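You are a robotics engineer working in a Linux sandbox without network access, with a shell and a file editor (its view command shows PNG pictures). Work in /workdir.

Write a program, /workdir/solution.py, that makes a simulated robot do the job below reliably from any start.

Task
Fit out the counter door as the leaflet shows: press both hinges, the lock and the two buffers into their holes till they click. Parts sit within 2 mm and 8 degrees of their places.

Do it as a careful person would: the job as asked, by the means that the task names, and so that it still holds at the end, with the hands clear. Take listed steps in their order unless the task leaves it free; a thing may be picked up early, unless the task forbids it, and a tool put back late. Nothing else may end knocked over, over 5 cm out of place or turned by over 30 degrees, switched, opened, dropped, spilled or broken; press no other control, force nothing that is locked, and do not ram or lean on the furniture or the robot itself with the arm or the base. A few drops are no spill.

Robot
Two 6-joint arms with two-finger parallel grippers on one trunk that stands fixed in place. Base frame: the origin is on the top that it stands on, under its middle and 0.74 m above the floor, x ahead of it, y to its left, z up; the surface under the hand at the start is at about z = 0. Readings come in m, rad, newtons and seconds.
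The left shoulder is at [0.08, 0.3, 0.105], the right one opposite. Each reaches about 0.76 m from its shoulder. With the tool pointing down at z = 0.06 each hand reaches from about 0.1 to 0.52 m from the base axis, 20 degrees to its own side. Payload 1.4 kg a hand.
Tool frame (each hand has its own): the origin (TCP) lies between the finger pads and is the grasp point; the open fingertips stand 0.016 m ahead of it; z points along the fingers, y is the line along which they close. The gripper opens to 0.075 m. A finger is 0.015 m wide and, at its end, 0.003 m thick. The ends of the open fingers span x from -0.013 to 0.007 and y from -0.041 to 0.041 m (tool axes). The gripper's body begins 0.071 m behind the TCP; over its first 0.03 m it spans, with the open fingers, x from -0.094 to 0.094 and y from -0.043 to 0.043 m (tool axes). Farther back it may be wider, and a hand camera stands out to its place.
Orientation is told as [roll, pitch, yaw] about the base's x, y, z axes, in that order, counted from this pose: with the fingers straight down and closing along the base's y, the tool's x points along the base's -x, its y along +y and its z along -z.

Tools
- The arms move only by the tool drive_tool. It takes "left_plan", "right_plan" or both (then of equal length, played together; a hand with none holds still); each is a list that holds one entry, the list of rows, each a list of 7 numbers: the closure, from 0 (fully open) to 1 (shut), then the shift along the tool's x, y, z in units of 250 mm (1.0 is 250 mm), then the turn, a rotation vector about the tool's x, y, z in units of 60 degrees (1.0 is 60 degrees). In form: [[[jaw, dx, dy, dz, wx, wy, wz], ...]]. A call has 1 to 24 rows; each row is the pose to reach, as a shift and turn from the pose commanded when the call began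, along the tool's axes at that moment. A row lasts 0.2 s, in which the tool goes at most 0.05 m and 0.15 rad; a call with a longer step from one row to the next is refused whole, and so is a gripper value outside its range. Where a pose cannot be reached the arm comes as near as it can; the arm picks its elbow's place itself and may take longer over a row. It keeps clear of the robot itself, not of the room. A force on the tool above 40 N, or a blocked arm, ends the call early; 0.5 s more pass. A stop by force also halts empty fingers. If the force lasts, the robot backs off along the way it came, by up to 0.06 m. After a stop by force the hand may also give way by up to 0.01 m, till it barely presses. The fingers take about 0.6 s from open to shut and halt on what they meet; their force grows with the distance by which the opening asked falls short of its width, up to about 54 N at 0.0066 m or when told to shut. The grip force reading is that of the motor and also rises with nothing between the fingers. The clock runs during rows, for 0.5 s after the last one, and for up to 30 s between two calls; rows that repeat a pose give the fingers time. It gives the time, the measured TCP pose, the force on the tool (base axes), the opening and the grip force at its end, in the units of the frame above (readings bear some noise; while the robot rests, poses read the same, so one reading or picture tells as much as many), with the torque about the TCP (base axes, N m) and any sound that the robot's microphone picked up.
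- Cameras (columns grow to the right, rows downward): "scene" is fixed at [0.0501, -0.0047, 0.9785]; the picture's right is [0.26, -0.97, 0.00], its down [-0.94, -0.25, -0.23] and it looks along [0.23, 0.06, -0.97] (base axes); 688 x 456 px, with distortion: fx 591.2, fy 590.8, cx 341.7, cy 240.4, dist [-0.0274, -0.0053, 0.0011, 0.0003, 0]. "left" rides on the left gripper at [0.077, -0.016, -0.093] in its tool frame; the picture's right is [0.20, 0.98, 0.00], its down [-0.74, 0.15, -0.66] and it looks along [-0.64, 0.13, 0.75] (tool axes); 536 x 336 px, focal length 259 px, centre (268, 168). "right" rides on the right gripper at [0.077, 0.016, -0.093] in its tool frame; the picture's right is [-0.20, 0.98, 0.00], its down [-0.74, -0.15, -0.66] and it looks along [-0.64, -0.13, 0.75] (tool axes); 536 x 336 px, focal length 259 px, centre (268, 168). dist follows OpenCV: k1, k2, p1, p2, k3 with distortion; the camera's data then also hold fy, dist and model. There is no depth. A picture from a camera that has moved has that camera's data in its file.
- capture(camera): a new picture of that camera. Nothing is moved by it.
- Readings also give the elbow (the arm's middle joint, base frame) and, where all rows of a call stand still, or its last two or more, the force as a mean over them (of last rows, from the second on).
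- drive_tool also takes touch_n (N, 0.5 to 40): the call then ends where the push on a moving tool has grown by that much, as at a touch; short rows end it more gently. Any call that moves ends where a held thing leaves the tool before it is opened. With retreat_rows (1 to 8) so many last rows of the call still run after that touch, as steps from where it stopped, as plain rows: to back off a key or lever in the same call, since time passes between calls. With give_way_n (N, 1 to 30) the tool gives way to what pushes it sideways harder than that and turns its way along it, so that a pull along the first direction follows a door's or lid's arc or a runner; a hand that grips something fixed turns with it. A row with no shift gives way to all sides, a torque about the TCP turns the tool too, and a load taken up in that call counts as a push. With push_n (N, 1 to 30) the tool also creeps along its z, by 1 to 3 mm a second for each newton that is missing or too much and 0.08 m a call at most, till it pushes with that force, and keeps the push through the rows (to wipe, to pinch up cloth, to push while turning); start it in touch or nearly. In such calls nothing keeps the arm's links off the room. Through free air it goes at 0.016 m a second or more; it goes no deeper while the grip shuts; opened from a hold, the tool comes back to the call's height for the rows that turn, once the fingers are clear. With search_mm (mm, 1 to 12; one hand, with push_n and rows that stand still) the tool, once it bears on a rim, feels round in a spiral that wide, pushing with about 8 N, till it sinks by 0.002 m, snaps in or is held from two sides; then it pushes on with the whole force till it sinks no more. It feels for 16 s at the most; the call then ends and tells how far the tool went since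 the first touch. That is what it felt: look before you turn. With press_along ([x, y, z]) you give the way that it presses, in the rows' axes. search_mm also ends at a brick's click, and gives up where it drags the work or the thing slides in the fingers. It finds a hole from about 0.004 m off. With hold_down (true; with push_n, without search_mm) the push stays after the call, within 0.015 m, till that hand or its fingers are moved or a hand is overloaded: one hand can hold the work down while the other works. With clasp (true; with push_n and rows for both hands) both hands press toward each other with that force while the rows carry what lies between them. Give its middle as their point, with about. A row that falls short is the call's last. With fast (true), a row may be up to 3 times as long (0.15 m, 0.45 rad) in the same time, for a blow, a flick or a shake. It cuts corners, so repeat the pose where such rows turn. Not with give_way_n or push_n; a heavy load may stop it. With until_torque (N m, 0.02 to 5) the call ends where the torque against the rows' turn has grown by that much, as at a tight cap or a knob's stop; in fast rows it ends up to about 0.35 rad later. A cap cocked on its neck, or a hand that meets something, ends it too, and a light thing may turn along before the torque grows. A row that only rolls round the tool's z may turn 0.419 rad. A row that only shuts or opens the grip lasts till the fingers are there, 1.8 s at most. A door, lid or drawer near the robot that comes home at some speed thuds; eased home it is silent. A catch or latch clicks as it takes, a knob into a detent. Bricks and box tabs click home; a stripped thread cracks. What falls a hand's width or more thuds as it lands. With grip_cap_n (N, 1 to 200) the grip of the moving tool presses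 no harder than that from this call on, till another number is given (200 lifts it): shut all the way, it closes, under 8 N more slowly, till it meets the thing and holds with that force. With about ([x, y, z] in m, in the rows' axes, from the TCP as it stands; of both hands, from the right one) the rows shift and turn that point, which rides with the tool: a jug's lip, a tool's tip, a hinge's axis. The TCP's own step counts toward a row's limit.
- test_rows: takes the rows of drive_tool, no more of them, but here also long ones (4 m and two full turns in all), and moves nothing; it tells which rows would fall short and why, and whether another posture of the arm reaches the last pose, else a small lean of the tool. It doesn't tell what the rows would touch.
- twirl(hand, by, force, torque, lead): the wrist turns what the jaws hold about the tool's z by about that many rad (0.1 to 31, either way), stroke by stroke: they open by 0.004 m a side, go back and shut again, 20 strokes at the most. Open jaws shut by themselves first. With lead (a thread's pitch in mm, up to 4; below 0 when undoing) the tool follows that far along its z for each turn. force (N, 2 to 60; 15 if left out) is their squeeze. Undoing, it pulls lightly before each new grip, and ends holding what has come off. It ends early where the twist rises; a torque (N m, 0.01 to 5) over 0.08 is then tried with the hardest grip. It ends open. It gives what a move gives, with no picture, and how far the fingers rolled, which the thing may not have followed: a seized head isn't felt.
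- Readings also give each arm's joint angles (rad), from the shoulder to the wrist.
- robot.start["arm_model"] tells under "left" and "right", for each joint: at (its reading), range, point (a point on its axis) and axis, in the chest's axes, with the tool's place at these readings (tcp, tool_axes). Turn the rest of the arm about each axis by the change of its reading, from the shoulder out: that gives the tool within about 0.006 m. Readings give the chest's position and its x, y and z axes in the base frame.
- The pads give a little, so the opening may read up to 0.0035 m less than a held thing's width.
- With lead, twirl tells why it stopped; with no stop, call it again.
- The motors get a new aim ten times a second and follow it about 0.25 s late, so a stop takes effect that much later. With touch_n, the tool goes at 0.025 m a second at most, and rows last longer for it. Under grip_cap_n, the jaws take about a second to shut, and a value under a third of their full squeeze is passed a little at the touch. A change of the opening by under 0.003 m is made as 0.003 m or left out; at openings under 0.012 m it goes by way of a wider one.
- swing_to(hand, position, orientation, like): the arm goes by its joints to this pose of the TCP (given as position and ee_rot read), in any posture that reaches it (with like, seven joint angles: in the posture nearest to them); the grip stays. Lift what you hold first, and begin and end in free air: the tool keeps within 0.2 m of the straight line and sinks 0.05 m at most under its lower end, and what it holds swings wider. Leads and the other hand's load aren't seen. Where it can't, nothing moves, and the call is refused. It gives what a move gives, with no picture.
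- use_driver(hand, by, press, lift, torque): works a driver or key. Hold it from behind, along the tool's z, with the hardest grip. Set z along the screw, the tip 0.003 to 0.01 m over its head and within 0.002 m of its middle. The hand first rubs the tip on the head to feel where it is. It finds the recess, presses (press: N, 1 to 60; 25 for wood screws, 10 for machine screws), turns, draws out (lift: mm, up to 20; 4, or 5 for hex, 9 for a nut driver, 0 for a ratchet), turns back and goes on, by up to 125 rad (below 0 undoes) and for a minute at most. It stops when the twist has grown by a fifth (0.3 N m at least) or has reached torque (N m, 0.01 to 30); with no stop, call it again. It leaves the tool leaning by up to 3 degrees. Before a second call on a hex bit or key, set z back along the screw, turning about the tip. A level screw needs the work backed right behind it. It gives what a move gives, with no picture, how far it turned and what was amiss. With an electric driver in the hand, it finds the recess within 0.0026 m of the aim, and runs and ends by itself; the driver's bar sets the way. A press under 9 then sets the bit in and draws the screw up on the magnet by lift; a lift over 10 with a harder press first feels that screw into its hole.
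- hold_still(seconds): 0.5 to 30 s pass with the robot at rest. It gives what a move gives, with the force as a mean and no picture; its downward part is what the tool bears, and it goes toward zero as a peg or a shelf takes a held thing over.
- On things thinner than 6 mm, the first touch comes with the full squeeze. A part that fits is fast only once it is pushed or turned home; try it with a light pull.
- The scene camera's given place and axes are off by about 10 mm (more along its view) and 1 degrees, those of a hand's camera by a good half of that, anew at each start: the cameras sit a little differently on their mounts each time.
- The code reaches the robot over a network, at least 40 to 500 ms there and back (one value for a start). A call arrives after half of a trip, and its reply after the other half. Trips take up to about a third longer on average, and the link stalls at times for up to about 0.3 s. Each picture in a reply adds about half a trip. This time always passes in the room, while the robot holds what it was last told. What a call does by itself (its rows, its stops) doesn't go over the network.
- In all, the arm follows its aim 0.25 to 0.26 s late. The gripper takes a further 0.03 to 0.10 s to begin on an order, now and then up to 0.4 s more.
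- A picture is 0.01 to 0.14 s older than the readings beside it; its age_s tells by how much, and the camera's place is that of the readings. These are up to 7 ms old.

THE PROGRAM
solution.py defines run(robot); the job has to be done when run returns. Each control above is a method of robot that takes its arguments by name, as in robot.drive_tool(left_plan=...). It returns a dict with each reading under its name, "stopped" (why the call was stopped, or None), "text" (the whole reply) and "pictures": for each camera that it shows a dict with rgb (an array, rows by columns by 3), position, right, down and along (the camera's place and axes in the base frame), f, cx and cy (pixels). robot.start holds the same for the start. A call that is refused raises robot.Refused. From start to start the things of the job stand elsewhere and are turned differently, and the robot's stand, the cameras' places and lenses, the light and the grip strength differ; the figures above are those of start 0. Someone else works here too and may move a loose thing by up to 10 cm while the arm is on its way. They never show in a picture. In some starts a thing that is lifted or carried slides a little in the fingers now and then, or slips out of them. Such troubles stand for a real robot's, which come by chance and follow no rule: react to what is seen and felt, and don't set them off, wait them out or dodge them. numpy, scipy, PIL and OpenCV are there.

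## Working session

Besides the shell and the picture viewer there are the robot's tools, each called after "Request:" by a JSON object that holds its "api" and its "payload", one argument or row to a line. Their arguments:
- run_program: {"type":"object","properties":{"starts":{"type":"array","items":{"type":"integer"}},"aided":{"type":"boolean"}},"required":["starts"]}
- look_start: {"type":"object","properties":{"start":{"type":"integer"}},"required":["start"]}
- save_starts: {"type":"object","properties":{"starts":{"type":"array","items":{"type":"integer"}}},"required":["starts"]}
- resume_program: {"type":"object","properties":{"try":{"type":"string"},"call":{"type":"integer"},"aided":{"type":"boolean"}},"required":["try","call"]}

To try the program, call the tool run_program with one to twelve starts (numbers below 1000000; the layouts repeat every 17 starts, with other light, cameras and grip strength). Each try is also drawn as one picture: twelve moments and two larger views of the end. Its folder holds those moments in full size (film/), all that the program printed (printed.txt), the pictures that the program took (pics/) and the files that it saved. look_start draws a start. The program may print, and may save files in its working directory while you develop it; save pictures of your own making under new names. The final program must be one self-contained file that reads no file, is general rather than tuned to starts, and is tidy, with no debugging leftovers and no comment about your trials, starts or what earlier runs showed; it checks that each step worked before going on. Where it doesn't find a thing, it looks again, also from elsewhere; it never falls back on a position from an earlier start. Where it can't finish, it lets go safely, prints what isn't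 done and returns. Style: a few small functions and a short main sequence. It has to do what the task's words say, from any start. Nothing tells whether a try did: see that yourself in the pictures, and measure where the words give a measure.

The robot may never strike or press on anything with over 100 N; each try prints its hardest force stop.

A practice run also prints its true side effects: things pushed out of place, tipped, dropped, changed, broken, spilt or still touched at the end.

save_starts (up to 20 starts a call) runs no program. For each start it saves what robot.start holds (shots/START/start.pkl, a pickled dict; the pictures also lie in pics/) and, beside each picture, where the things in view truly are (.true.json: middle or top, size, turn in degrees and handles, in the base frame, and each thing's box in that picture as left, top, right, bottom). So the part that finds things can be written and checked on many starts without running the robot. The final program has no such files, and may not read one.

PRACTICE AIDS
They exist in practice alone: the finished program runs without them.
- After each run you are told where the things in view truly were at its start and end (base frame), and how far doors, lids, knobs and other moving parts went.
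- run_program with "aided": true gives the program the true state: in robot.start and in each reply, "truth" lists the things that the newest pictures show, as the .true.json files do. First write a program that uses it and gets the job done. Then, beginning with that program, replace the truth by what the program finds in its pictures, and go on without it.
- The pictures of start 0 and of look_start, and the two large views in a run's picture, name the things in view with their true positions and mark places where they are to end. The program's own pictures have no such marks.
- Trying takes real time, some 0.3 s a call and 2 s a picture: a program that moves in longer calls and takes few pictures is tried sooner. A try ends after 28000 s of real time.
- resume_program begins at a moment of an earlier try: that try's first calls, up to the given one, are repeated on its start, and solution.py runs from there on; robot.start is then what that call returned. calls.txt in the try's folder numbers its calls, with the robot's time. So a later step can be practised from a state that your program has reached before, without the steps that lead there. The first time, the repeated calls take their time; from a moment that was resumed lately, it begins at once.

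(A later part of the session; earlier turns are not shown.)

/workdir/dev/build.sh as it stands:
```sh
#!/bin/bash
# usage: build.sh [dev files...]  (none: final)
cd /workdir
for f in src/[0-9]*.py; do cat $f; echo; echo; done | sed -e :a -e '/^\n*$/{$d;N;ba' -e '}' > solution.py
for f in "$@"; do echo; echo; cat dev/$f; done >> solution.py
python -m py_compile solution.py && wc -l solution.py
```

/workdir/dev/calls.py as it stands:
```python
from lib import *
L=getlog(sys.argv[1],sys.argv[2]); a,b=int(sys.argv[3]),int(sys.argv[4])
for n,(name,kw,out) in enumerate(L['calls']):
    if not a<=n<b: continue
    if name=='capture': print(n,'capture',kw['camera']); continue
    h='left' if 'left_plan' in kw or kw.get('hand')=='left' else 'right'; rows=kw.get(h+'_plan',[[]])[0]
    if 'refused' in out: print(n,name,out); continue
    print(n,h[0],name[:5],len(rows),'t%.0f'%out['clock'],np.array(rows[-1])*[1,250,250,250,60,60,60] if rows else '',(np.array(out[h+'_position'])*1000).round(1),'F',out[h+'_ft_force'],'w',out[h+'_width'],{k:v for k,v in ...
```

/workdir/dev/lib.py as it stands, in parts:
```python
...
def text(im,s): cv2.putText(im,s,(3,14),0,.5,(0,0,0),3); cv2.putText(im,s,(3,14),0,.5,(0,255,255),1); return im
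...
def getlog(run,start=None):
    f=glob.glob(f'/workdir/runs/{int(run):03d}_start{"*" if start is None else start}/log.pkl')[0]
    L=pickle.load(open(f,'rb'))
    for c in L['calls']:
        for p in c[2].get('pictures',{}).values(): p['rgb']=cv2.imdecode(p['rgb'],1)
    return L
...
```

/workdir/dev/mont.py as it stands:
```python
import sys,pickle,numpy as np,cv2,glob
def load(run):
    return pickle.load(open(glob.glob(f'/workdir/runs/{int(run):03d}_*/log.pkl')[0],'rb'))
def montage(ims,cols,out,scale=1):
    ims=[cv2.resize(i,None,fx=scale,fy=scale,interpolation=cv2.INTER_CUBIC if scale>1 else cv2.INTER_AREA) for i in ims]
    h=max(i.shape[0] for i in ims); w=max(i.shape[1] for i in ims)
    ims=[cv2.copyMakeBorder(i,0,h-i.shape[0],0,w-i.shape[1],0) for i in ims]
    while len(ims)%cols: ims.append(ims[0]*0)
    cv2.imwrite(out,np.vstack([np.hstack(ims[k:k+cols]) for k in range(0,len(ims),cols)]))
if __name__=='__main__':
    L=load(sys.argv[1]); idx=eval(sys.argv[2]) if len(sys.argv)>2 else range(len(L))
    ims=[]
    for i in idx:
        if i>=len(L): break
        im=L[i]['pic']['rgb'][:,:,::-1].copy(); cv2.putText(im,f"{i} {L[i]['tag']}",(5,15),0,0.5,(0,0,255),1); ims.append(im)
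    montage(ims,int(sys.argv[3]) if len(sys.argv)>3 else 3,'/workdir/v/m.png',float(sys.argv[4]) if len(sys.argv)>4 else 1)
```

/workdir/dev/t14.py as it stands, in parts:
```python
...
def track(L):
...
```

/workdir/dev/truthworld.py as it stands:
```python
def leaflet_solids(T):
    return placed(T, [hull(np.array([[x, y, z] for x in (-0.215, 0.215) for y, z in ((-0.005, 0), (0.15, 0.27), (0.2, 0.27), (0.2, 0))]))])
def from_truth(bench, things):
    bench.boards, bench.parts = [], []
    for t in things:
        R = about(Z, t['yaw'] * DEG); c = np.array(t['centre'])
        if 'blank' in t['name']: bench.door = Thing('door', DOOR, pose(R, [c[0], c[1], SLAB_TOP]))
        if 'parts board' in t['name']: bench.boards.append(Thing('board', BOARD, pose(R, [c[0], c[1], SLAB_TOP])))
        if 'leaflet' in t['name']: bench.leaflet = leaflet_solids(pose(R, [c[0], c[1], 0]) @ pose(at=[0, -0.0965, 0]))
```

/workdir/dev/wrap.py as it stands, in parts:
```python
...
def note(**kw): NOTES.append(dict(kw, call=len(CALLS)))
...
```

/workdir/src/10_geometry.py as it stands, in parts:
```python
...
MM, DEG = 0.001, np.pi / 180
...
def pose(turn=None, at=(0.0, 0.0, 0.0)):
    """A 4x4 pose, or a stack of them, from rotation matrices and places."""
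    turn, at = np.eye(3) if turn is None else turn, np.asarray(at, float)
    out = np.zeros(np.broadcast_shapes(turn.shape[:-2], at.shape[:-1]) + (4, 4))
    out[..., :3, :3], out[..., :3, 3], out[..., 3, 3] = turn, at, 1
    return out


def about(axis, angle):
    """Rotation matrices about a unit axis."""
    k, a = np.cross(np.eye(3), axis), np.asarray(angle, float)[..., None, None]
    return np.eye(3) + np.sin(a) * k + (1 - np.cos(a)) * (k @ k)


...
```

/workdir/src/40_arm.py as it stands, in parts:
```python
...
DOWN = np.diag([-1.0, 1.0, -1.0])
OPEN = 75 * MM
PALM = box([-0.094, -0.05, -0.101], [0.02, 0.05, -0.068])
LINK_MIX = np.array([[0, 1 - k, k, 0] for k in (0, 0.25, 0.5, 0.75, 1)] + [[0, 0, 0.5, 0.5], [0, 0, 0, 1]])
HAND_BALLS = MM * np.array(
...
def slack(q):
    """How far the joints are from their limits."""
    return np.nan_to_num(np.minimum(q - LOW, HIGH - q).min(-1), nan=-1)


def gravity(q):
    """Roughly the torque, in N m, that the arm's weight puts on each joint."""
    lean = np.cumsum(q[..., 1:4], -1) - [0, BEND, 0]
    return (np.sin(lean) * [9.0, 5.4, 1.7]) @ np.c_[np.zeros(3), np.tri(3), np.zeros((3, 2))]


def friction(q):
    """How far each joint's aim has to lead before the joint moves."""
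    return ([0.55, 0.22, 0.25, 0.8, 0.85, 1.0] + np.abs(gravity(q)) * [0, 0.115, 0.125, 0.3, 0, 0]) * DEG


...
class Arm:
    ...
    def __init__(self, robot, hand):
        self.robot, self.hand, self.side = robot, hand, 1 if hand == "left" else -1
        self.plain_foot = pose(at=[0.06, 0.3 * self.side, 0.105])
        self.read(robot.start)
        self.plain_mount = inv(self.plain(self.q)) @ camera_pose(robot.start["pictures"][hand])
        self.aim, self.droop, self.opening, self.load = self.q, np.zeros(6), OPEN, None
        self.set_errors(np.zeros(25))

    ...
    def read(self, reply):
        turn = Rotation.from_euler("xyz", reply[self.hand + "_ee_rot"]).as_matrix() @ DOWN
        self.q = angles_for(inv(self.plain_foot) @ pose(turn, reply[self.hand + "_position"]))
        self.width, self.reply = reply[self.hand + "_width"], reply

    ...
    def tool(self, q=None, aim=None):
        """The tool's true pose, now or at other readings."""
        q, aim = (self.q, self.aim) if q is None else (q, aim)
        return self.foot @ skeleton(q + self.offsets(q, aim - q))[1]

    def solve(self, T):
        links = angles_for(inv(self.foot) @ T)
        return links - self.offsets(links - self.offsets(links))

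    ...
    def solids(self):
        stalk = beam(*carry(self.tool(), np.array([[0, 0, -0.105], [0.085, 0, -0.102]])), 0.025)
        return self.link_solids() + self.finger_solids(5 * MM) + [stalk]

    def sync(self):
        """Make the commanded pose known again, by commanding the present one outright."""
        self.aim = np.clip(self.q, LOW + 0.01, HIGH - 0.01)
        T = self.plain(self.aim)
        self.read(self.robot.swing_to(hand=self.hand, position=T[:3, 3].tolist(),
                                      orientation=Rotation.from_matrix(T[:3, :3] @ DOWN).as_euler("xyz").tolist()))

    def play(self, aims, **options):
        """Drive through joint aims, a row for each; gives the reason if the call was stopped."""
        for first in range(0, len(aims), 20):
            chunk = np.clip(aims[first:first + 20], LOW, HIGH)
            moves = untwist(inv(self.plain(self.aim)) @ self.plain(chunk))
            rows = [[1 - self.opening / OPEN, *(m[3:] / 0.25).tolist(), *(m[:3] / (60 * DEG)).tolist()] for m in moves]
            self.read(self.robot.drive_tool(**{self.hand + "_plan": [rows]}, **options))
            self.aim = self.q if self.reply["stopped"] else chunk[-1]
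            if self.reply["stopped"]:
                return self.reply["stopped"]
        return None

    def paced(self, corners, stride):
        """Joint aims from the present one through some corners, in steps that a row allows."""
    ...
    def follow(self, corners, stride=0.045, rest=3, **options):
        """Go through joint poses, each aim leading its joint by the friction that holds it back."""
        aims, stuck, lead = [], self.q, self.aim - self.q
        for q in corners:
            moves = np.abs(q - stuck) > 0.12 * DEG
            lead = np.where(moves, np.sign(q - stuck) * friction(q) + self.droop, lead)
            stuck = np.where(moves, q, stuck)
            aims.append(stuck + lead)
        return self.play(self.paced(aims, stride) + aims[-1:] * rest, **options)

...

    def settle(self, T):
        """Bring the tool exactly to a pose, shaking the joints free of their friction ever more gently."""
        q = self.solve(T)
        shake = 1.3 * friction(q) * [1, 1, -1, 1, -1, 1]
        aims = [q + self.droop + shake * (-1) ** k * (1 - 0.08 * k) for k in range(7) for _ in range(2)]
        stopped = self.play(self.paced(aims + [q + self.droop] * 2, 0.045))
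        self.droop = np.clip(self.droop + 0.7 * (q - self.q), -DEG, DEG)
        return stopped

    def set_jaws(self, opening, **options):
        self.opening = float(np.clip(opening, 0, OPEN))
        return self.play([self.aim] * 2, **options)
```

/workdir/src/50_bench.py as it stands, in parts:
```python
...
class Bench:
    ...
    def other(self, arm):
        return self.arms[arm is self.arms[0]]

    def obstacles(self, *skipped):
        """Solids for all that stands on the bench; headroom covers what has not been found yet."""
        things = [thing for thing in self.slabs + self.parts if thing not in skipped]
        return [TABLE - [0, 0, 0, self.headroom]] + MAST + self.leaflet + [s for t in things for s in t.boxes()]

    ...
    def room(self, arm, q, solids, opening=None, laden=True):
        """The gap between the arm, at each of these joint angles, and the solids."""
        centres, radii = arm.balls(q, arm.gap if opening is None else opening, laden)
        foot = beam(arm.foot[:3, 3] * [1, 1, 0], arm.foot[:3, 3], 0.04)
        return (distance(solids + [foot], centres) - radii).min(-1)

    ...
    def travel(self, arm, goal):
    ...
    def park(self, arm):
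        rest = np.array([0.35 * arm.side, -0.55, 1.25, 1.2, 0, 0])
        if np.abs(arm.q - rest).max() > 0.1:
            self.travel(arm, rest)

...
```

```bash
cd /workdir; cat runs/008_start0/printed.txt runs/008_start17/printed.txt | cut -c1-200; tail -21 dev/e4.py
```

```text
d1 [-1.2  0.8 -2.3] [ 0.1   0.54 -0.13  0.15 -0.31 -0.13] [-0.24 -0.85  0.17 -0.36  0.61  0.35]
d1 [ 1.   0.3 -1.6] [-0.04  0.29 -0.06 -0.18  0.1   0.18] [ 0.22 -1.29 -0.38  0.31  0.32  0.31]
d1 [-0.8 -0.4  4.6] [ 0.08 -0.82  0.04  0.26  0.11  0.14] [-0.23  0.19 -0.5  -0.27  0.11 -0.4 ]
d1 [[3.2 7.3 5.6 3.6 7.7 5.1 4. ]
 [2.7 1.9 4.7 3.5 3.8 2.5 0.8]]
d2 [ 0.2  0.4 -0.5] [ 0.03  0.24 -0.22  0.13  0.05  0.14] [ 0.03 -0.35 -0.08  0.02 -0.15 -0.12]
d2 [-0.8  0.3  0.9] [ 0.06 -0.05 -0.12  0.23 -0.15 -0.06] [-0.16 -0.13 -0.39  0.02  0.05 -0.25]
d2 [1.  1.2 0.2] [-0.04  0.15 -0.29 -0.06 -0.16 -0.04] [-0.16  0.18 -0.26 -0.01  0.21 -0.2 ]
d2 [[3.1 2.4 3.7 3.5 1.5 2.4 1. ]
 [0.7 1.2 1.6 1.4 1.4 0.9 1.4]]
d3 [-0.9  1.  -1.1] [ 0.16  0.23 -0.04  0.02 -0.1   0.27] [-0.26 -0.31 -0.04 -0.04  0.09 -0.22]
d3 [ 0.3 -0.4 -0.1] [-0.05  0.14 -0.16  0.17  0.06 -0.05] [-0.1  -0.36 -0.   -0.14 -0.07 -0.02]
d3 [-0.5 -0.8  1. ] [-0.04 -0.24  0.12  0.12  0.    0.02] [-0.09 -0.06 -0.15 -0.22  0.02  0.02]
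d3 [[1.5 1.1 0.5 1.6 1.8 1.6 1.8]
 [1.7 0.5 1.4 1.4 0.1 0.4 0.6]]
ff [ 0.9 -0.9 -0.3] [-0.23  0.12 -0.1   0.08 -0.05 -0.06] [-0.15 -0.01 -0.15  0.55  0.08 -0.64]
ff [ 0.  -0.   0.3] [-0.02 -0.02 -0.04  0.06  0.    0.15] [ 0.03  0.13  0.06 -0.26 -0.01  0.82]
ff [0.4 0.6 0.2] [ 0.03 -0.09  0.04 -0.21 -0.01 -0.09] [-0.07 -1.8   0.62  0.22  0.   -1.06]
ff [[0.7 0.3 4.1 1.3 3.3 1.8 3.2]
 [0.9 0.3 0.9 0.8 1.6 1.  0.9]
 [1.3 0.3 0.7 1.8 2.8 1.4 1.4]]
d1 [-0.8 -0.  -2.3] [ 0.1   0.49 -0.09  0.16 -0.   -0.13] [-0.26 -1.05  0.35 -0.46  0.35  0.33]
d1 [-0.7 -1.6 -1.1] [-0.07 -0.29  0.65 -0.31  0.1   0.1 ] [ 0.24 -0.82 -0.84  0.43  0.21  0.32]
d1 [-1.1  0.4  3.4] [ 0.15 -0.52 -0.08  0.29  0.02  0.27] [-0.23  0.49 -0.6  -0.21  0.16 -0.42]
d1 [[3.7 6.2 7.7 1.9 7.5 4.4 3.1]
 [2.4 2.1 3.6 1.5 2.7 2.1 0.6]]
d2 [-0.9 -0.8 -2.5] [-0.02  0.21  0.33 -0.11 -0.02  0.09] [ 0.12 -0.42 -0.6   0.17 -0.01 -0.11]
d2 [0.3 1.2 1.9] [ 0.11 -0.11 -0.33  0.13  0.01  0.11] [-0.17 -0.17  0.02  0.04 -0.04 -0.37]
d2 [-0.3 -0.8 -1.2] [-0.06  0.3  -0.08  0.22 -0.01 -0.17] [-0.15 -0.04 -0.32 -0.27 -0.02 -0.16]
d2 [[3.6 2.7 3.4 3.9 1.7 1.5 2.1]
 [2.8 2.3 1.5 1.2 1.1 2.3 1. ]]
d3 [ 0.4 -0.4 -0.6] [-0.12  0.23 -0.15  0.13 -0.09 -0.12] [ 0.06 -0.41  0.22 -0.19 -0.    0.06]
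d3 [-0.5 -0.4 -0.2] [0.02 0.   0.06 0.09 0.06 0.08] [-0.02 -0.33 -0.08 -0.22 -0.15  0.  ]
d3 [ 0.3  0.4 -0.7] [-0.01 -0.01  0.17 -0.31 -0.05 -0.01] [ 0.01 -0.29 -0.17  0.06 -0.01  0.05]
d3 [[1.1 1.6 0.7 1.1 2.3 0.9 1.8]
 [0.8 0.7 0.9 1.6 0.4 1.3 1.6]]
ff [-0.2  0.6  0.3] [ 0.13 -0.03 -0.05 -0.02  0.05 -0.05] [ 0.26 -0.95 -0.32 -0.61 -0.06 -0.65]
ff [ 0.5 -0.9 -0.3] [-0.06  0.05 -0.01  0.06  0.21 -0.11] [0.19 0.06 0.28 0.57 0.39 0.39]
ff [ 0.5 -0.2 -1.7] [-0.15  0.23  0.1  -0.17 -0.07  0.14] [-0.24  0.75 -0.32 -0.46 -0.52 -0.19]
ff [[1.8 1.3 5.6 2.2 3.8 0.8 3. ]
 [1.4 0.4 1.1 1.4 2.8 0.8 3.2]
 [0.7 1.1 1.8 1.  0.8 0.8 1.6]]
                es.append(np.linalg.norm(err(T)))
            E.append(es)
            if k<3: print(name,err(T),np.round(np.degrees(A.q-q),2),np.round(np.degrees(A.qc-A.q),2))
        print(name,np.round(np.array(E).T,1))
    for h in ("right","left"):
        A=Arm(robot,h); A.take(robot.hold_still(seconds=0.5))
        A.goq(A.q+[0,-0.3,-0.1,0,0,0])
        n=0
        while n<14:
            q=rng.uniform([-1.1,-0.3,1.2,0.8,-0.9,-2],[-0.2,0.6,2.2,1.5,0.9,2])*[SIDE[h],1,1,1,1,1]
            C=fk(h,q)@MOUNT[h]; X=inv(C)@[0.247,0.026,0.018,1]; 
            if not(abs(X[0]/X[2])<0.35 and -0.4<X[1]/X[2]<0 and 0.15<X[2]<0.35): continue
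            ok=True
            for k in range(1,16):
                T=fk(h,A.q+(q-A.q)*k/15); P=HULL@T[:3,:3].T+T[:3,3]
                if P[:,2].min()<0.05 or ((P[:,2]<0.11)&(abs(P[:,1])>0.19)).any() or P[:,0].max()>0.46 or np.hypot(P[:,0],P[:,1]).min()<0.11: ok=False
            if not ok: continue
            A.goq(q); A.snap('cal'); n+=1
        A.goq(np.array([A.q[0],-0.2,1.6,1.2,0,0])); A.goq(np.array([0.2*SIDE[h],-0.2,1.6,1.2,0,0]))
        if h=='left': pass
    save()
```

```bash
cd /workdir; python - <<'E'
def sub(f,a,b):
    s=open(f).read(); assert a in s,(f,a); open(f,'w').write(s.replace(a,b,1))
sub('src/40_arm.py','([0.55, 0.22, 0.25, 0.8, 0.85, 1.0] + np.abs(gravity(q)) * [0, 0.115, 0.125, 0.3, 0, 0])','([0.5, 0.2, 0.25, 0.8, 1.05, 0.85] + np.abs(gravity(q)) * [0, 0.11, 0.12, 0.3, 0, 0])')
sub('src/40_arm.py','''        return self.play(self.paced(aims, stride) + aims[-1:] * rest, **options)''','''        aims = self.paced(aims, stride)
        before = ([self.aim] + aims)[-2]
        aims[-1:] = [before + share * (aims[-1] - before) for share in [0.55, 0.85] + [1] * rest]
        return self.play(aims, **options)''')
E
cat > dev/e9.py <<'E'
def run(robot):
    bench = Bench(robot); from_truth(bench, robot.start['truth']); bench.headroom = 0.09; rng = np.random.default_rng(int(robot.start['left_position'][0] * 1e4))
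    for arm in bench.arms:
        arm.sync(); arm.follow([np.r_[arm.q[0], -0.55, 0.9, 1.5, 0, 0]])
    for arm in bench.arms:
        bench.park(bench.other(arm)); arm.opening = 0.015
        for n in range(8):
            while True:
                T = pose(about(Z, rng.uniform(0, 7)) @ DOWN @ about(Y, rng.uniform(-40, 40) * DEG), [rng.uniform(.15, .42), arm.side * rng.uniform(-.1, .3), 0.125])
                q = arm.solve(T)
                if slack(q) > 0.1 and bench.room(arm, q[None], bench.obstacles() + bench.other(arm).solids())[0] > 0.012: break
            bench.travel(arm, q); note(k='travel', q=q, e=arm.q - q, d=(arm.tool() - T)[:3, 3])
            for name in rng.permutation(['A', 'B', 'C']):
                T2 = pose(at=rng.uniform(-.005, .005, 3)) @ T; q = arm.solve(T2); bias = 0
                for it in range(2):
                    amp, hold = {'A': (np.linspace(1.4, 0.45, 10), 2), 'B': (np.geomspace(1.8, 0.4, 11), 2), 'C': (np.linspace(1.4, 0.5, 7), 3)}[name]
                    arm.play([q + bias + friction(q) * [1, 1, -1, 1, -1, 1] * (-1) ** k * a for k, a in enumerate(amp) for _ in range(hold)] + [q + bias] * 2)
                    note(k=name + str(it), q=q, e=arm.q - q, d=(arm.tool() - T2)[:3, 3]); bias = 0.6 * (q - arm.q)
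E
sed -i 's/range(0, len(aims), 20)/range(0, len(aims), 24)/; s/aims\[first:first + 20\]/aims[first:first + 24]/' src/40_arm.py; dev/build.sh truthworld.py e9.py wrap.py
```

```text
1063 solution.py
```

Request:
{"api": "run_program", "payload": {
  "starts": [0,7],
  "aided": true
}}

```text
start 0: the program ran to its end; ended at 609 s after 122 calls; force stops 0; side effects: none; picture: runs/013_start0/film.png
truly, at the start (base frame, m): counter door blank middle [0.247, 0.026, 0.009], turned 22.0 degrees; concealed hinge middle [0.366, 0.27, 0.046], turned 2.0 degrees; concealed hinge middle [0.36, -0.255, 0.046], turned -180.0 degrees; brass cupboard lock middle [0.272, -0.232, 0.016], turned 0.0 degrees; door buffer middle [0.266, 0.342, 0.008], turned -149.0 degrees; door buffer middle [0.219, -0.247, 0.008], turned 112.0 degrees; hinge parts board middle [0.326, 0.268, 0.009], turned -88.0 degrees; lock parts board middle [0.32, -0.255, 0.009], turned -90.0 degrees; counter door leaflet middle [0.572, 0.037, 0.133], turned -88.0 degrees
truly, at the end (base frame, m): counter door blank middle [0.247, 0.026, 0.009], turned 22.0 degrees; concealed hinge middle [0.366, 0.27, 0.046], turned 2.0 degrees; concealed hinge middle [0.36, -0.255, 0.046], turned -180.0 degrees; brass cupboard lock middle [0.272, -0.232, 0.016], turned 0.0 degrees; door buffer middle [0.266, 0.342, 0.008], turned -149.0 degrees; door buffer middle [0.219, -0.247, 0.008], turned 112.0 degrees; lock parts board middle [0.32, -0.255, 0.009], turned -90.0 degrees; counter door leaflet middle [0.572, 0.037, 0.133], turned -88.0 degrees
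cpu 1 s, sim 609 s, calls 122, pictures 0

start 7: the program ran to its end; ended at 607 s after 124 calls; force stops 0; side effects: none; picture: runs/013_start7/film.png
truly, at the start (base frame, m): counter door blank middle [0.252, -0.05, 0.009], turned 89.0 degrees; concealed hinge middle [0.358, 0.219, 0.046], turned -11.0 degrees; concealed hinge middle [0.36, -0.305, 0.046], turned -180.0 degrees; brass cupboard lock middle [0.272, -0.282, 0.016], turned 0.0 degrees; door buffer middle [0.233, 0.338, 0.008], turned 1.0 degrees; door buffer middle [0.27, -0.34, 0.019], turned -90.0 degrees; lock parts board middle [0.32, -0.305, 0.009], turned -90.0 degrees; hinge parts board middle [0.319, 0.226, 0.009], turned -101.0 degrees; counter door leaflet middle [0.57, -0.048, 0.133], turned -93.0 degrees
truly, at the end (base frame, m): counter door blank middle [0.252, -0.05, 0.009], turned 89.0 degrees; concealed hinge middle [0.358, 0.219, 0.046], turned -11.0 degrees; brass cupboard lock middle [0.272, -0.282, 0.016], turned 0.0 degrees; door buffer middle [0.233, 0.338, 0.008], turned 1.0 degrees; lock parts board middle [0.32, -0.305, 0.009], turned -90.0 degrees; hinge parts board middle [0.319, 0.226, 0.009], turned -101.0 degrees; counter door leaflet middle [0.57, -0.048, 0.133], turned -93.0 degrees
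cpu 1 s, sim 607 s, calls 124, pictures 0
```

```bash
cd /workdir/dev; cat > t15.py <<'E'
from lib import *
N=[n for f in glob.glob(f'../runs/{sys.argv[1]}_*/log.pkl') for n in pickle.load(open(f,'rb'))['notes']]
for k in sorted({n['k'] for n in N}):
    e=np.array([n['e'] for n in N if n['k']==k])/DEG; d=np.array([n['d'] for n in N if n['k']==k])/MM
    print(k,len(e),'mean',e.mean(0),'sd',e.std(0),'xy',np.percentile(norm(d[:,:2],axis=1),[50,80,100]),'z',d[:,2].mean().round(1),d[:,2].std().round(1))
E
python t15.py 013
```

```text
A0 32 mean [0.02 0.22 0.12 0.11 0.05 0.05] sd [0.1  0.14 0.17 0.12 0.09 0.13] xy [1.03 1.74 2.63] z -1.8 1.3
A1 32 mean [0.02 0.1  0.04 0.05 0.01 0.03] sd [0.1  0.13 0.16 0.11 0.08 0.11] xy [0.8  1.3  1.84] z -0.7 0.8
B0 32 mean [-0.04  0.18  0.11  0.13  0.02  0.03] sd [0.11 0.14 0.19 0.16 0.13 0.14] xy [1.23 1.8  2.51] z -1.5 0.7
B1 32 mean [ 0.04  0.06  0.05  0.03 -0.    0.05] sd [0.09 0.16 0.22 0.18 0.07 0.11] xy [0.68 1.18 2.16] z -0.6 0.8
C0 32 mean [ 0.    0.2   0.06  0.12 -0.01 -0.01] sd [0.1  0.16 0.23 0.16 0.13 0.1 ] xy [1.15 1.6  2.17] z -1.4 0.9
C1 32 mean [0.03 0.06 0.1  0.01 0.03 0.03] sd [0.1  0.17 0.27 0.19 0.1  0.13] xy [0.93 1.4  1.9 ] z -0.8 0.9
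travel 32 mean [-0.02  0.19  0.08  0.12 -0.08 -0.03] sd [0.17 0.19 0.18 0.18 0.29 0.19] xy [1.27 1.58 2.07] z -1.4 1.1
```

```bash
cd /workdir; python - <<'E'
def sub(f,a,b):
    s=open(f).read(); assert a in s,(f,a); open(f,'w').write(s.replace(a,b,1))
f='src/40_arm.py'
sub(f,'OPEN = 75 * MM\n','OPEN = 75 * MM\nDROOP = np.array([0, 0.2, 0.1, 0.12, 0, 0]) * DEG\n')
sub(f,'self.aim, self.droop, self.opening, self.load = self.q, np.zeros(6), OPEN, None','self.aim, self.opening, self.load = self.q, OPEN, None')
sub(f,'friction(q) + self.droop, lead)','friction(q) - DROOP, lead)')
s=open(f).read(); a=s.index('    def settle'); b=s.index('    def set_jaws')
s=s[:a]+'''    def settle(self, T, within=MM, tries=3):
        """Bring the tool exactly to a pose, shaking the joints free of their friction ever more gently."""
        q, bias = self.solve(T), -DROOP
        shakes = np.repeat(np.linspace(1.4, 0.45, 10) * (-1) ** np.arange(10), 2)[:, None] * [1, 1, -1, 1, -1, 1]
        for _ in range(tries):
            miss = self.tool()[:3, 3] - T[:3, 3]
            if norm(miss * [1, 1, 0.7]) < within and np.abs(self.q - q).max() < 0.5 * DEG:
                break
            self.play(self.paced([q + bias], 0.045)[:-1] + list(q + bias + shakes * friction(q)) + [q + bias] * 2)
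            bias = np.clip(bias + 0.4 * (q - self.q), -0.6 * DEG, 0.6 * DEG)

'''+s[b:]
s=s.replace('''        self.read(self.robot.swing_to(hand=self.hand, position=T[:3, 3].tolist(),
                                      orientation=Rotation.from_matrix(T[:3, :3] @ DOWN).as_euler("xyz").tolist()))''','''        angles = Rotation.from_matrix(T[:3, :3] @ DOWN).as_euler("xyz")
        self.read(self.robot.swing_to(hand=self.hand, position=T[:3, 3].tolist(), orientation=angles.tolist(),
                                      like=list(self.reply[self.hand + "_joint angles"])))''')
open(f,'w').write(s)
E
dev/build.sh truthworld.py e6.py e8.py wrap.py
```

```text
1119 solution.py
```

Request:
{"api": "run_program", "payload": {
  "starts": [0,7],
  "aided": true
}}

```text
start 0: the program ran to its end; ended at 234 s after 97 calls; force stops 0; side effects: none; picture: runs/014_start0/film.png
truly, at the start (base frame, m): counter door blank middle [0.247, 0.026, 0.009], turned 22.0 degrees; concealed hinge middle [0.366, 0.27, 0.046], turned 2.0 degrees; concealed hinge middle [0.36, -0.255, 0.046], turned -180.0 degrees; brass cupboard lock middle [0.272, -0.232, 0.016], turned 0.0 degrees; door buffer middle [0.266, 0.342, 0.008], turned -149.0 degrees; door buffer middle [0.219, -0.247, 0.008], turned 112.0 degrees; hinge parts board middle [0.326, 0.268, 0.009], turned -88.0 degrees; lock parts board middle [0.32, -0.255, 0.009], turned -90.0 degrees; counter door leaflet middle [0.572, 0.037, 0.133], turned -88.0 degrees
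truly, at the end (base frame, m): counter door blank middle [0.247, 0.026, 0.009], turned 22.0 degrees; concealed hinge middle [0.129, 0.062, 0.048], turned 22.0 degrees; concealed hinge middle [0.36, -0.255, 0.046], turned -180.0 degrees; brass cupboard lock middle [0.272, -0.232, 0.016], turned 0.0 degrees; door buffer middle [0.266, 0.342, 0.008], turned -149.0 degrees; door buffer middle [0.219, -0.247, 0.008], turned 112.0 degrees; lock parts board middle [0.32, -0.255, 0.009], turned -90.0 degrees
hinge 0.69 [ 2.79 -5.07 -0.02]
hinge 0.63 [ 3.03 -5.26  0.26]
lock 0.56 [-5.52 -2.19  0.35]
buffer 0.66 [ 3.33 -2.73 -0.27]
buffer 0.8 [-5.45 -0.63  0.17]
pick hinge 0.73 [ 0.09  0.15  0.18 -0.41 -0.12  0.12] 0.0174 54.4
 in hand 0.76 [ 0.31 -0.72  0.12 -1.12  0.18  0.39] 0.0174
  seen 0.71 0.86 [ 0.07 -0.71 -0.07  1.31  0.2  27.75]
  seen 0.73 0.85 [ 0.04 -0.23 -0.17 -0.23 -0.8  19.64]
  seen 0.72 0.84 [-0.39  0.08 -0.31 -0.57  0.43 14.25]
  search 19.1 s [-1.03 -1.08 -0.03 -1.53 -1.78  0.7 ] [0.6, 0.8, 8.0] ['the left tool went since the first touch: [-0.0009, -0.0009, -0.0002]']
  seen 0.75 0.83 [-0.94 -1.17  0.21  0.28 -0.77  0.92]
REFUSED drive_tool row 12 steps farther than a row can; nothing moved
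Traceback (most recent call last):
  File "solution.py", line 1115, in run
    try: _run(tap)
         ~~~~^^^^^
  File "solution.py", line 1088, in run
    pick(bench, arm, part, hold, width, opening)
    ~~~~^^^^^^^^^^^^^^^^^^^^^^^^^^^^^^^^^^^^^^^^
  File "solution.py", line 999, in pick
    arm.settle(tool)
    ~~~~~~~~~~^^^^^^
  File "solution.py", line 583, in settle
    self.play(self.paced([q + bias], 0.045)[:-1] + list(q + bias + shakes * friction(q)) + [q + bias] * 2)
    ~~~~~~~~~^^^^^^^^^^^^^^^^^^^^^^^^^^^^^^^^^^^^^^^^^^^^^^^^^^^^^^^^^^^^^^^^^^^^^^^^^^^^^^^^^^^^^^^^^^^^^
  File "solution.py", line 538, in play
    self.read(self.robot.drive_tool(**{self.hand + "_plan": [rows]}, **options))
              ~~~~~~~~~~~~~~~~~~~~~^^^^^^^^^^^^^^^^^^^^^^^^^^^^^^^^^^^^^^^^^^^^
  File "solution.py", line 1103, in call
    try: out = getattr(s.r, name)(**kw)
               ~~~~~~~~~~~~~~~~~~^^^^^^
Refused: row 12 steps farther than a row can; nothing moved

cpu 16 s, sim 234 s, calls 97, pictures 26

start 7: the program ran to its end; ended at 189 s after 68 calls; force stops 0; side effects: none; picture: runs/014_start7/film.png
truly, at the start (base frame, m): counter door blank middle [0.252, -0.05, 0.009], turned 89.0 degrees; concealed hinge middle [0.358, 0.219, 0.046], turned -11.0 degrees; concealed hinge middle [0.36, -0.305, 0.046], turned -180.0 degrees; brass cupboard lock middle [0.272, -0.282, 0.016], turned 0.0 degrees; door buffer middle [0.233, 0.338, 0.008], turned 1.0 degrees; door buffer middle [0.27, -0.34, 0.019], turned -90.0 degrees; lock parts board middle [0.32, -0.305, 0.009], turned -90.0 degrees; hinge parts board middle [0.319, 0.226, 0.009], turned -101.0 degrees; counter door leaflet middle [0.57, -0.048, 0.133], turned -93.0 degrees
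truly, at the end (base frame, m): counter door blank middle [0.252, -0.05, 0.009], turned 89.0 degrees; concealed hinge middle [0.344, 0.189, 0.046], turned -5.0 degrees; concealed hinge middle [0.36, -0.305, 0.046], turned -180.0 degrees; brass cupboard lock middle [0.272, -0.282, 0.016], turned 0.0 degrees; door buffer middle [0.27, -0.34, 0.019], turned -90.0 degrees; hinge parts board middle [0.304, 0.192, 0.009], turned -95.0 degrees; counter door leaflet middle [0.57, -0.048, 0.133], turned -93.0 degrees
hinge 0.8 [ 2.37  4.53 -0.08]
hinge 0.68 [12.57  7.08 -0.26]
lock 0.77 [13.24  4.45 -0.36]
buffer 0.79 [-0.    2.68 -0.2 ]
buffer 0.86 [13.89  4.53 -0.14]
pick hinge 0.8 [-0.2   0.05  0.04  0.    0.11  0.81] 0.0173 57.9
 in hand 0.39 [ 0.11 16.35 -0.05 -2.96 -0.09  5.99] 0.0171
Traceback (most recent call last):
  File "solution.py", line 1115, in run
    try: _run(tap)
         ~~~~^^^^^
  File "solution.py", line 1091, in run
    insert(bench, arm, part, place)
    ~~~~~~^^^^^^^^^^^^^^^^^^^^^^^^^
  File "solution.py", line 1064, in insert
    go_above(bench, arm, place @ inv(part.in_hand), part.kind.depth + 0.018)
    ~~~~~~~~^^^^^^^^^^^^^^^^^^^^^^^^^^^^^^^^^^^^^^^^^^^^^^^^^^^^^^^^^^^^^^^^
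  File "solution.py", line 963, in go_above
    bench.travel(arm, np.clip(q[np.argmax(slack(q) > -0.08)], LOW + 0.02, HIGH - 0.02))
    ~~~~~~~~~~~~^^^^^^^^^^^^^^^^^^^^^^^^^^^^^^^^^^^^^^^^^^^^^^^^^^^^^^^^^^^^^^^^^^^^^^^
  File "solution.py", line 701, in travel
    raise Trouble(stopped)
<run_path>.Trouble: stopped in row 6 (left hand): the held thing left the tool; the commanded pose is now the measured one

cpu 15 s, sim 189 s, calls 68, pictures 20
```

```bash
cd /workdir/dev; python calls.py 14 7 56 70; python calls.py 14 0 88 97; cat > pics.py <<'E'
from lib import *
L=getlog(sys.argv[1],sys.argv[2]); ims=[]
for n in map(int,sys.argv[3:]):
    p=list(L['calls'][n][2]['pictures'].values())[0]; ims.append(text(cv2.resize(np.ascontiguousarray(p['rgb'][:,:,::-1]),(804,504),interpolation=cv2.INTER_CUBIC),str(n)))
montage(ims,2,'../v/m.png')
E
python - <<'E'
from lib import *
L=getlog(14,7)
for n,c in enumerate(L['calls']):
    if n>55 and c[0]=='capture': print(n,[(t['name'][:12],t['centre'],t['yaw'],t['tilt']) for t in c[2]['truth'] if 'hinge' in t['name']])
E
```

```text
56 r drive 2 t163 [ 0.  0. -0.  0.  0.  0. -0.] [ 253.6 -370.   440.1] F [0.9, 0.4, 0.1] w 0.0751  
57 l drive 24 t168 [   0.61  314.99 -157.22  143.15   77.66   45.69  104.01] [361.3 229.8 115.5] F [-0.2, 0.0, 1.0] w 0.0293  
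58 l drive 1 t169 [ 0.61 -0.    0.    0.   -0.   -0.    0.  ] [361.2 229.7 115.4] F [-0.5, 0.4, 0.0] w 0.0293  
59 capture left
60 l drive 13 t172 [ 0.61 -1.72  5.82 49.53 -1.71 -0.28 -1.9 ] [360.8 228.9  66.7] F [0.8, 0.9, 0.8] w 0.0293  
61 l drive 22 t177 [ 0.61 -0.91  2.04 -7.77 -0.85 -1.17  0.38] [360.7 228.   66.2] F [1.3, -0.1, 0.6] w 0.0293  
62 l drive 22 t182 [ 0.61  0.17 -0.3   0.19  0.09  0.02 -0.01] [359.7 229.   64.8] F [0.8, 0.6, -0.7] w 0.0293  
63 l drive 2 t183 [ 1. -0.  0.  0.  0. -0.  0.] [360.1 228.7  64.9] F [-0.2, 0.1, -0.3] w 0.0173  
64 l drive 3 t184 [ 1. -0.  0.  0.  0. -0.  0.] [360.1 228.7  64.9] F [0.1, 0.4, -0.5] w 0.0173  
65 l drive 11 t187 [  1.    -0.46   1.23 -42.44  -1.2   -0.2    0.01] [360.1 229.1  96.8] F [-0.1, 0.9, -1.6] w 0.0171  
66 capture left
67 l drive 22 t189 [   1.   -217.43 -158.62    4.48  -13.87  -11.13  -99.27] [296.1 136.4 124.9] F [-0.1, 0.6, -1.2] w 0.0  ['stopped in row 6 (left hand): the held thing left the tool; the commanded pose is now the measured one']
88 l drive 2 t220 [ 0.61 -0.   -0.    0.    0.    0.   -0.  ] [122.   73.5  65.3] F [-0.5, 0.1, 1.4] w 0.0295  
89 l swing 0 t221  [122.2  73.6  65.5] F [1.1, 0.6, 0.5] w 0.0295 {'like': [1.288, -0.194, 0.0, 2.225, 0.85, 1.578, 0.12]} 
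90 l drive 10 t224 [  0.61 -12.74  -1.17 -46.36   0.13  -1.06  -0.01] [122.   74.6 104.6] F [1.4, 1.1, -1.8] w 0.0295  
91 capture left
92 l drive 23 t229 [   0.61  123.71  222.66 -379.28  -62.72  -44.96  -63.62] [253.8 370.2 437.5] F [-0.2, -0.7, -2.6] w 0.0295  
93 r drive 21 t232 [  0.61 295.19 140.16 162.86  54.67  36.9   47.33] [ -25.5 -425.7   57.9] F [0.6, 0.0, 1.1] w 0.0285  ["right hand out of reach, approached as far as the arm can: row 10 (row 10: the arm would meet the robot's body"]
94 capture right
95 r drive 24 t234 [   0.61 -165.91 -362.16  101.61   18.84   17.33  -38.05] [   2.5 -474.2   48.7] F [0.4, -0.5, 1.6] w 0.0285  ['the right forearm leant on something, up to 42 N', 'hardest press of base, trunk or arm so far: 39 N', 'stops so far: 1', 'stopped in row 5 (right hand): the arm was blocked (forearm on something outside); the commanded pose is now t']
96 drive_tool {'refused': 'row 12 steps farther than a row can; nothing moved'}
59 [('concealed hi', [0.358, 0.219, 0.046], -11.0, 1), ('concealed hi', [0.36, -0.305, 0.046], -180.0, 1), ('hinge parts ', [0.319, 0.226, 0.009], -101.0, 0)]
66 [('concealed hi', [0.357, 0.219, 0.047], -10.0, 1), ('concealed hi', [0.36, -0.305, 0.046], -180.0, 1), ('hinge parts ', [0.318, 0.226, 0.009], -101.0, 0)]
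```

```bash
cd /workdir/dev; python - <<'E'
from t14 import *
L=getlog(14,0); L['calls']=L['calls'][:96]; C=track(L)
for c in C[-2:]:
    print(c['q0']/DEG); print((c['aims']/DEG).round()[::2]); print(c['q']/DEG,c['out']['right_joint angles']); print(c['out']['text'].split('chest axes')[1])
E
tail -5 ../runs/014_start0/calls.txt
```

```text
[-77.36 -43.78 106.14  87.13 -26.61 -56.52]
[[-21. -30.  74.  69.   1.   4.]
 [-23. -26.  80.  73.   1.  10.]
 [-26. -23.  87.  76.   1.  15.]
 [-28. -20.  93.  80.   1.  21.]
 [-31. -17.  99.  83.   1.  27.]
 [-16.  -7.  98.  82.  10.  54.]
 [ -1.   2.  96.  81.  19.  81.]
 [ 11.   9.  94.  81.  26. 102.]
 [ 14.  11.  94.  81.  28. 108.]
 [ 14.  11.  94.  81.  28. 108.]
 [ 14.  11.  94.  81.  28. 108.]]
[-86.31 -31.02 147.87  55.88  25.67 -32.85] [-1.504, -0.541, 0.0, 2.581, 0.976, 2.021, -0.572]
: [[1.0, 0.0, 0.0], [0.0, 1.0, 0.0], [0.0, 0.0, 1.0]]
[-86.31 -31.02 147.87  55.88  25.67 -32.85]
[[  8.   8.  94.  79.  28.  99.]
 [ -6.   2.  94.  76.  27.  80.]
 [-19.  -3.  94.  73.  27.  62.]
 [-32.  -9.  94.  70.  26.  44.]
 [-45. -15.  94.  67.  26.  25.]
 [-58. -21.  94.  64.  25.   7.]
 [-71. -27.  94.  61.  25. -11.]
 [-84. -32.  94.  58.  24. -30.]
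 [-80. -33.  94.  60.  24. -24.]
 [-80. -33. 107.  60.  24. -24.]
 [-79. -33. 120.  60.  24. -23.]
 [-79. -33. 134.  61.  24. -22.]]
[-78.61  -5.46 135.15  56.44  26.33 -25.77] [-1.37, -0.096, 0.0, 2.358, 0.988, 2.03, -0.449]
: [[1.0, 0.0, 0.0], [0.0, 1.0, -0.0001], [0.0, 0.0001, 1.0]]
hardest press of base, trunk or arm so far: 39 N
stops so far: 1
stopped in row 5 (right hand): the arm was blocked (forearm on something outside); the commanded pose is now the measured one
92 223.8 s capture
93 229.2 s drive_tool
94 231.9 s drive_tool
95 232.1 s capture
96 234.0 s drive_tool
```

View /workdir/runs/014_start0/film.png

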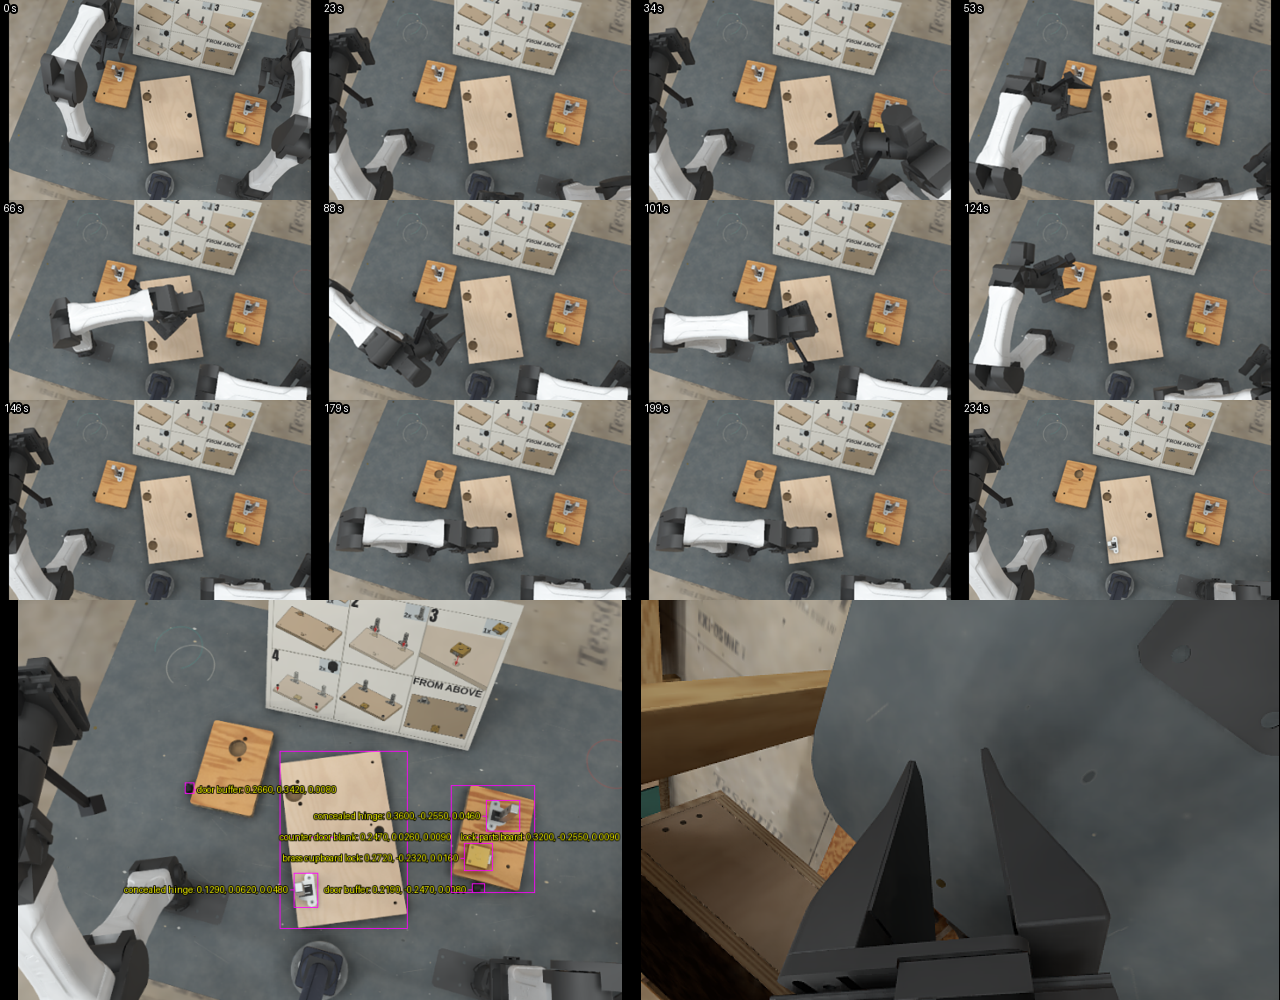

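```bash
cd /workdir/dev; python - <<'E'
from t14 import *
for run,st in((14,0),(10,21),(12,0)):
  L=getlog(run,st); L['calls']=L['calls'][:96]; C=track(L)
  for c in C:
    if abs(c['aims'][-1]-c['q']).max()>4*DEG or 'reach' in c['out']['text']:
        print(run,st,c['n'],c['q0']/DEG); print((c['aims']/DEG).round()[::2]); print(c['q']/DEG,c['out']['right_joint angles']); print(c['out']['text'].split('chest axes')[1][50:]); print([k for k in c['out'] if 'reach' in k]); break
E
python - <<'E'
import glob,pickle,collections
C=collections.Counter()
for f in glob.glob('/workdir/runs/0*/log.pkl'):
    L=pickle.load(open(f,'rb'))
    if not isinstance(L,dict): continue
    for c in L['calls']:
        for l in c[2].get('text','').split('\n'):
            if 'reach' in l: C[f[14:24],l]+=1
for k,v in C.items(): print(k,v)
E
```

```text
14 0 1 [-0.51 25.1  76.78 78.51  0.7  -1.14]
[[  -0.   20.   74.   79.    1.   -1.]
 [  -0.    9.   70.   81.    0.   -1.]
 [  -0.   -1.   65.   82.   -0.   -0.]
 [  -0.  -11.   60.   84.   -0.    0.]
 [  -0.  -22.   56.   86.   -1.    0.]
 [ 180.  -14.   56.  209.    1. -179.]
 [ 180.  -11.   56.  209.    1. -179.]
 [ 180.  -11.   56.  209.    1. -179.]]
[175.29 -11.73  56.43 210.07   5.79 179.11] [0.01, 0.45, 0.0, 1.29, 1.421, 1.557, 0.019]
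0]]
[]
10 21 1 [-0.69 25.12 76.72 78.78  0.81 -0.87]
[[  -1.   20.   74.   80.    1.   -1.]
 [  -1.   10.   70.   81.    0.   -0.]
 [  -1.   -1.   65.   83.    0.    0.]
 [  -1.  -11.   60.   84.   -0.    0.]
 [  -1.  -22.   56.   86.   -1.    1.]
 [ 179.  -12.   56.  209.    1. -179.]
 [ 179.  -12.   56.  209.    1. -179.]]
[  0.49 -30.91  55.33  84.18  -0.77   0.32] [0.01, 0.452, 0.0, 1.286, 1.422, 1.555, 0.019]
0]]
['left hand out of reach, approached as far as the arm can']
12 0 76 [-72.09 -11.32 124.48  53.22   1.66  -5.25]
[[-72. -11. 124.  53.   2.  -5.]
 [-72. -11. 124.  53.   2.  -5.]]
[-71.26 -11.89 128.73  47.72   2.27  -4.91] [-0.347, -0.545, 0.0, 1.243, 1.194, 1.58, 0.007]
0]]
heard: snap
stopped in row 3 (left hand): it sank and bears again, or is held from two sides; the commanded pose is now the measured one
[]
('010_start2', 'left hand out of reach, approached as far as the arm can: row 11 (row 11: joint 4 at its end (1 is at the shoulder); short by 0.021 m and 0.052 rad)') 1
('014_start0', "right hand out of reach, approached as far as the arm can: row 20 (row 20: the arm would meet the robot's body; short by 0.029 m and 0.035 rad)") 1
('014_start0', 'right hand out of reach, approached as far as the arm can: row 2 (row 2: joint 4 at its end (1 is at the shoulder); short by 0.043 m and 0.157 rad)') 1
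('014_start0', 'right hand out of reach, approached as far as the arm can: row 1 (row 1: joint 4 at its end (1 is at the shoulder); short by 0.013 m and 0.035 rad)') 1
('014_start0', "right hand out of reach, approached as far as the arm can: row 3 (row 3: the arm would meet the robot's body; short by 0.008 m and 0.14 rad)") 1
('014_start0', 'right hand out of reach, approached as far as the arm can: row 3 (row 3: joint 4 at its end (1 is at the shoulder); short by 0.004 m and 0.07 rad)') 1
('014_start0', "right hand out of reach, approached as far as the arm can: row 1 (row 1: the arm would meet the robot's body; short by 0.007 m and 0.035 rad)") 1
('014_start0', 'right hand out of reach, approached as far as the arm can: row 2 (row 2: joint 4 at its end (1 is at the shoulder); short by 0.02 m and 0.122 rad)') 1
('014_start0', "right hand out of reach, approached as far as the arm can: row 6 (row 6: the arm would meet the robot's body; short by 0.009 m and 0.122 rad)") 1
('014_start0', "right hand out of reach, approached as far as the arm can: row 1 (row 1: the arm would meet the robot's body; short by 0.006 m and 0.122 rad)") 1
('014_start0', 'right hand out of reach, approached as far as the arm can: row 4 (row 4: joint 6 at its end (1 is at the shoulder); short by 0.003 m and 0.07 rad)') 1
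('014_start0', 'right hand out of reach, approached as far as the arm can: row 2 (row 2: joint 4 at its end (1 is at the shoulder); short by 0.025 m and 0.07 rad)') 1
('014_start0', 'right hand out of reach, approached as far as the arm can: row 2 (row 2: joint 4 at its end (1 is at the shoulder); short by 0.041 m and 0.122 rad)') 1
('014_start0', 'right hand out of reach, approached as far as the arm can: row 1 (row 1: joint 4 at its end (1 is at the shoulder); short by 0.02 m and 0.087 rad)') 1
('014_start0', 'right hand out of reach, approached as far as the arm can: row 4 (row 4: joint 4 at its end (1 is at the shoulder); short by 0.019 m and 0.07 rad)') 1
('014_start0', 'right hand out of reach, approached as far as the arm can: row 1 (row 1: joint 4 at its end (1 is at the shoulder); short by 0.027 m and 0.087 rad)') 1
('014_start0', 'right hand out of reach, approached as far as the arm can: row 1 (row 1: joint 4 at its end (1 is at the shoulder); short by 0.026 m and 0.087 rad)') 1
('014_start0', 'right hand out of reach, approached as far as the arm can: row 2 (row 2: joint 4 at its end (1 is at the shoulder); short by 0.018 m and 0.07 rad)') 1
('014_start0', 'right hand out of reach, approached as far as the arm can: row 1 (row 1: joint 4 at its end (1 is at the shoulder); short by 0.005 m and 0.07 rad)') 1
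('014_start0', 'right hand out of reach, approached as far as the arm can: row 1 (row 1: joint 4 at its end (1 is at the shoulder); short by 0.008 m and 0.07 rad)') 1
('014_start0', 'right hand out of reach, approached as far as the arm can: row 5 (row 5: joint 4 at its end (1 is at the shoulder); short by 0.014 m and 0.122 rad)') 1
('014_start0', 'right hand out of reach, approached as far as the arm can: row 1 (row 1: joint 4 at its end (1 is at the shoulder); short by 0.012 m and 0.035 rad)') 1
('014_start0', "right hand out of reach, approached as far as the arm can: row 10 (row 10: the arm would meet the robot's body; short by 0.025 m and 0.105 rad)") 1
```

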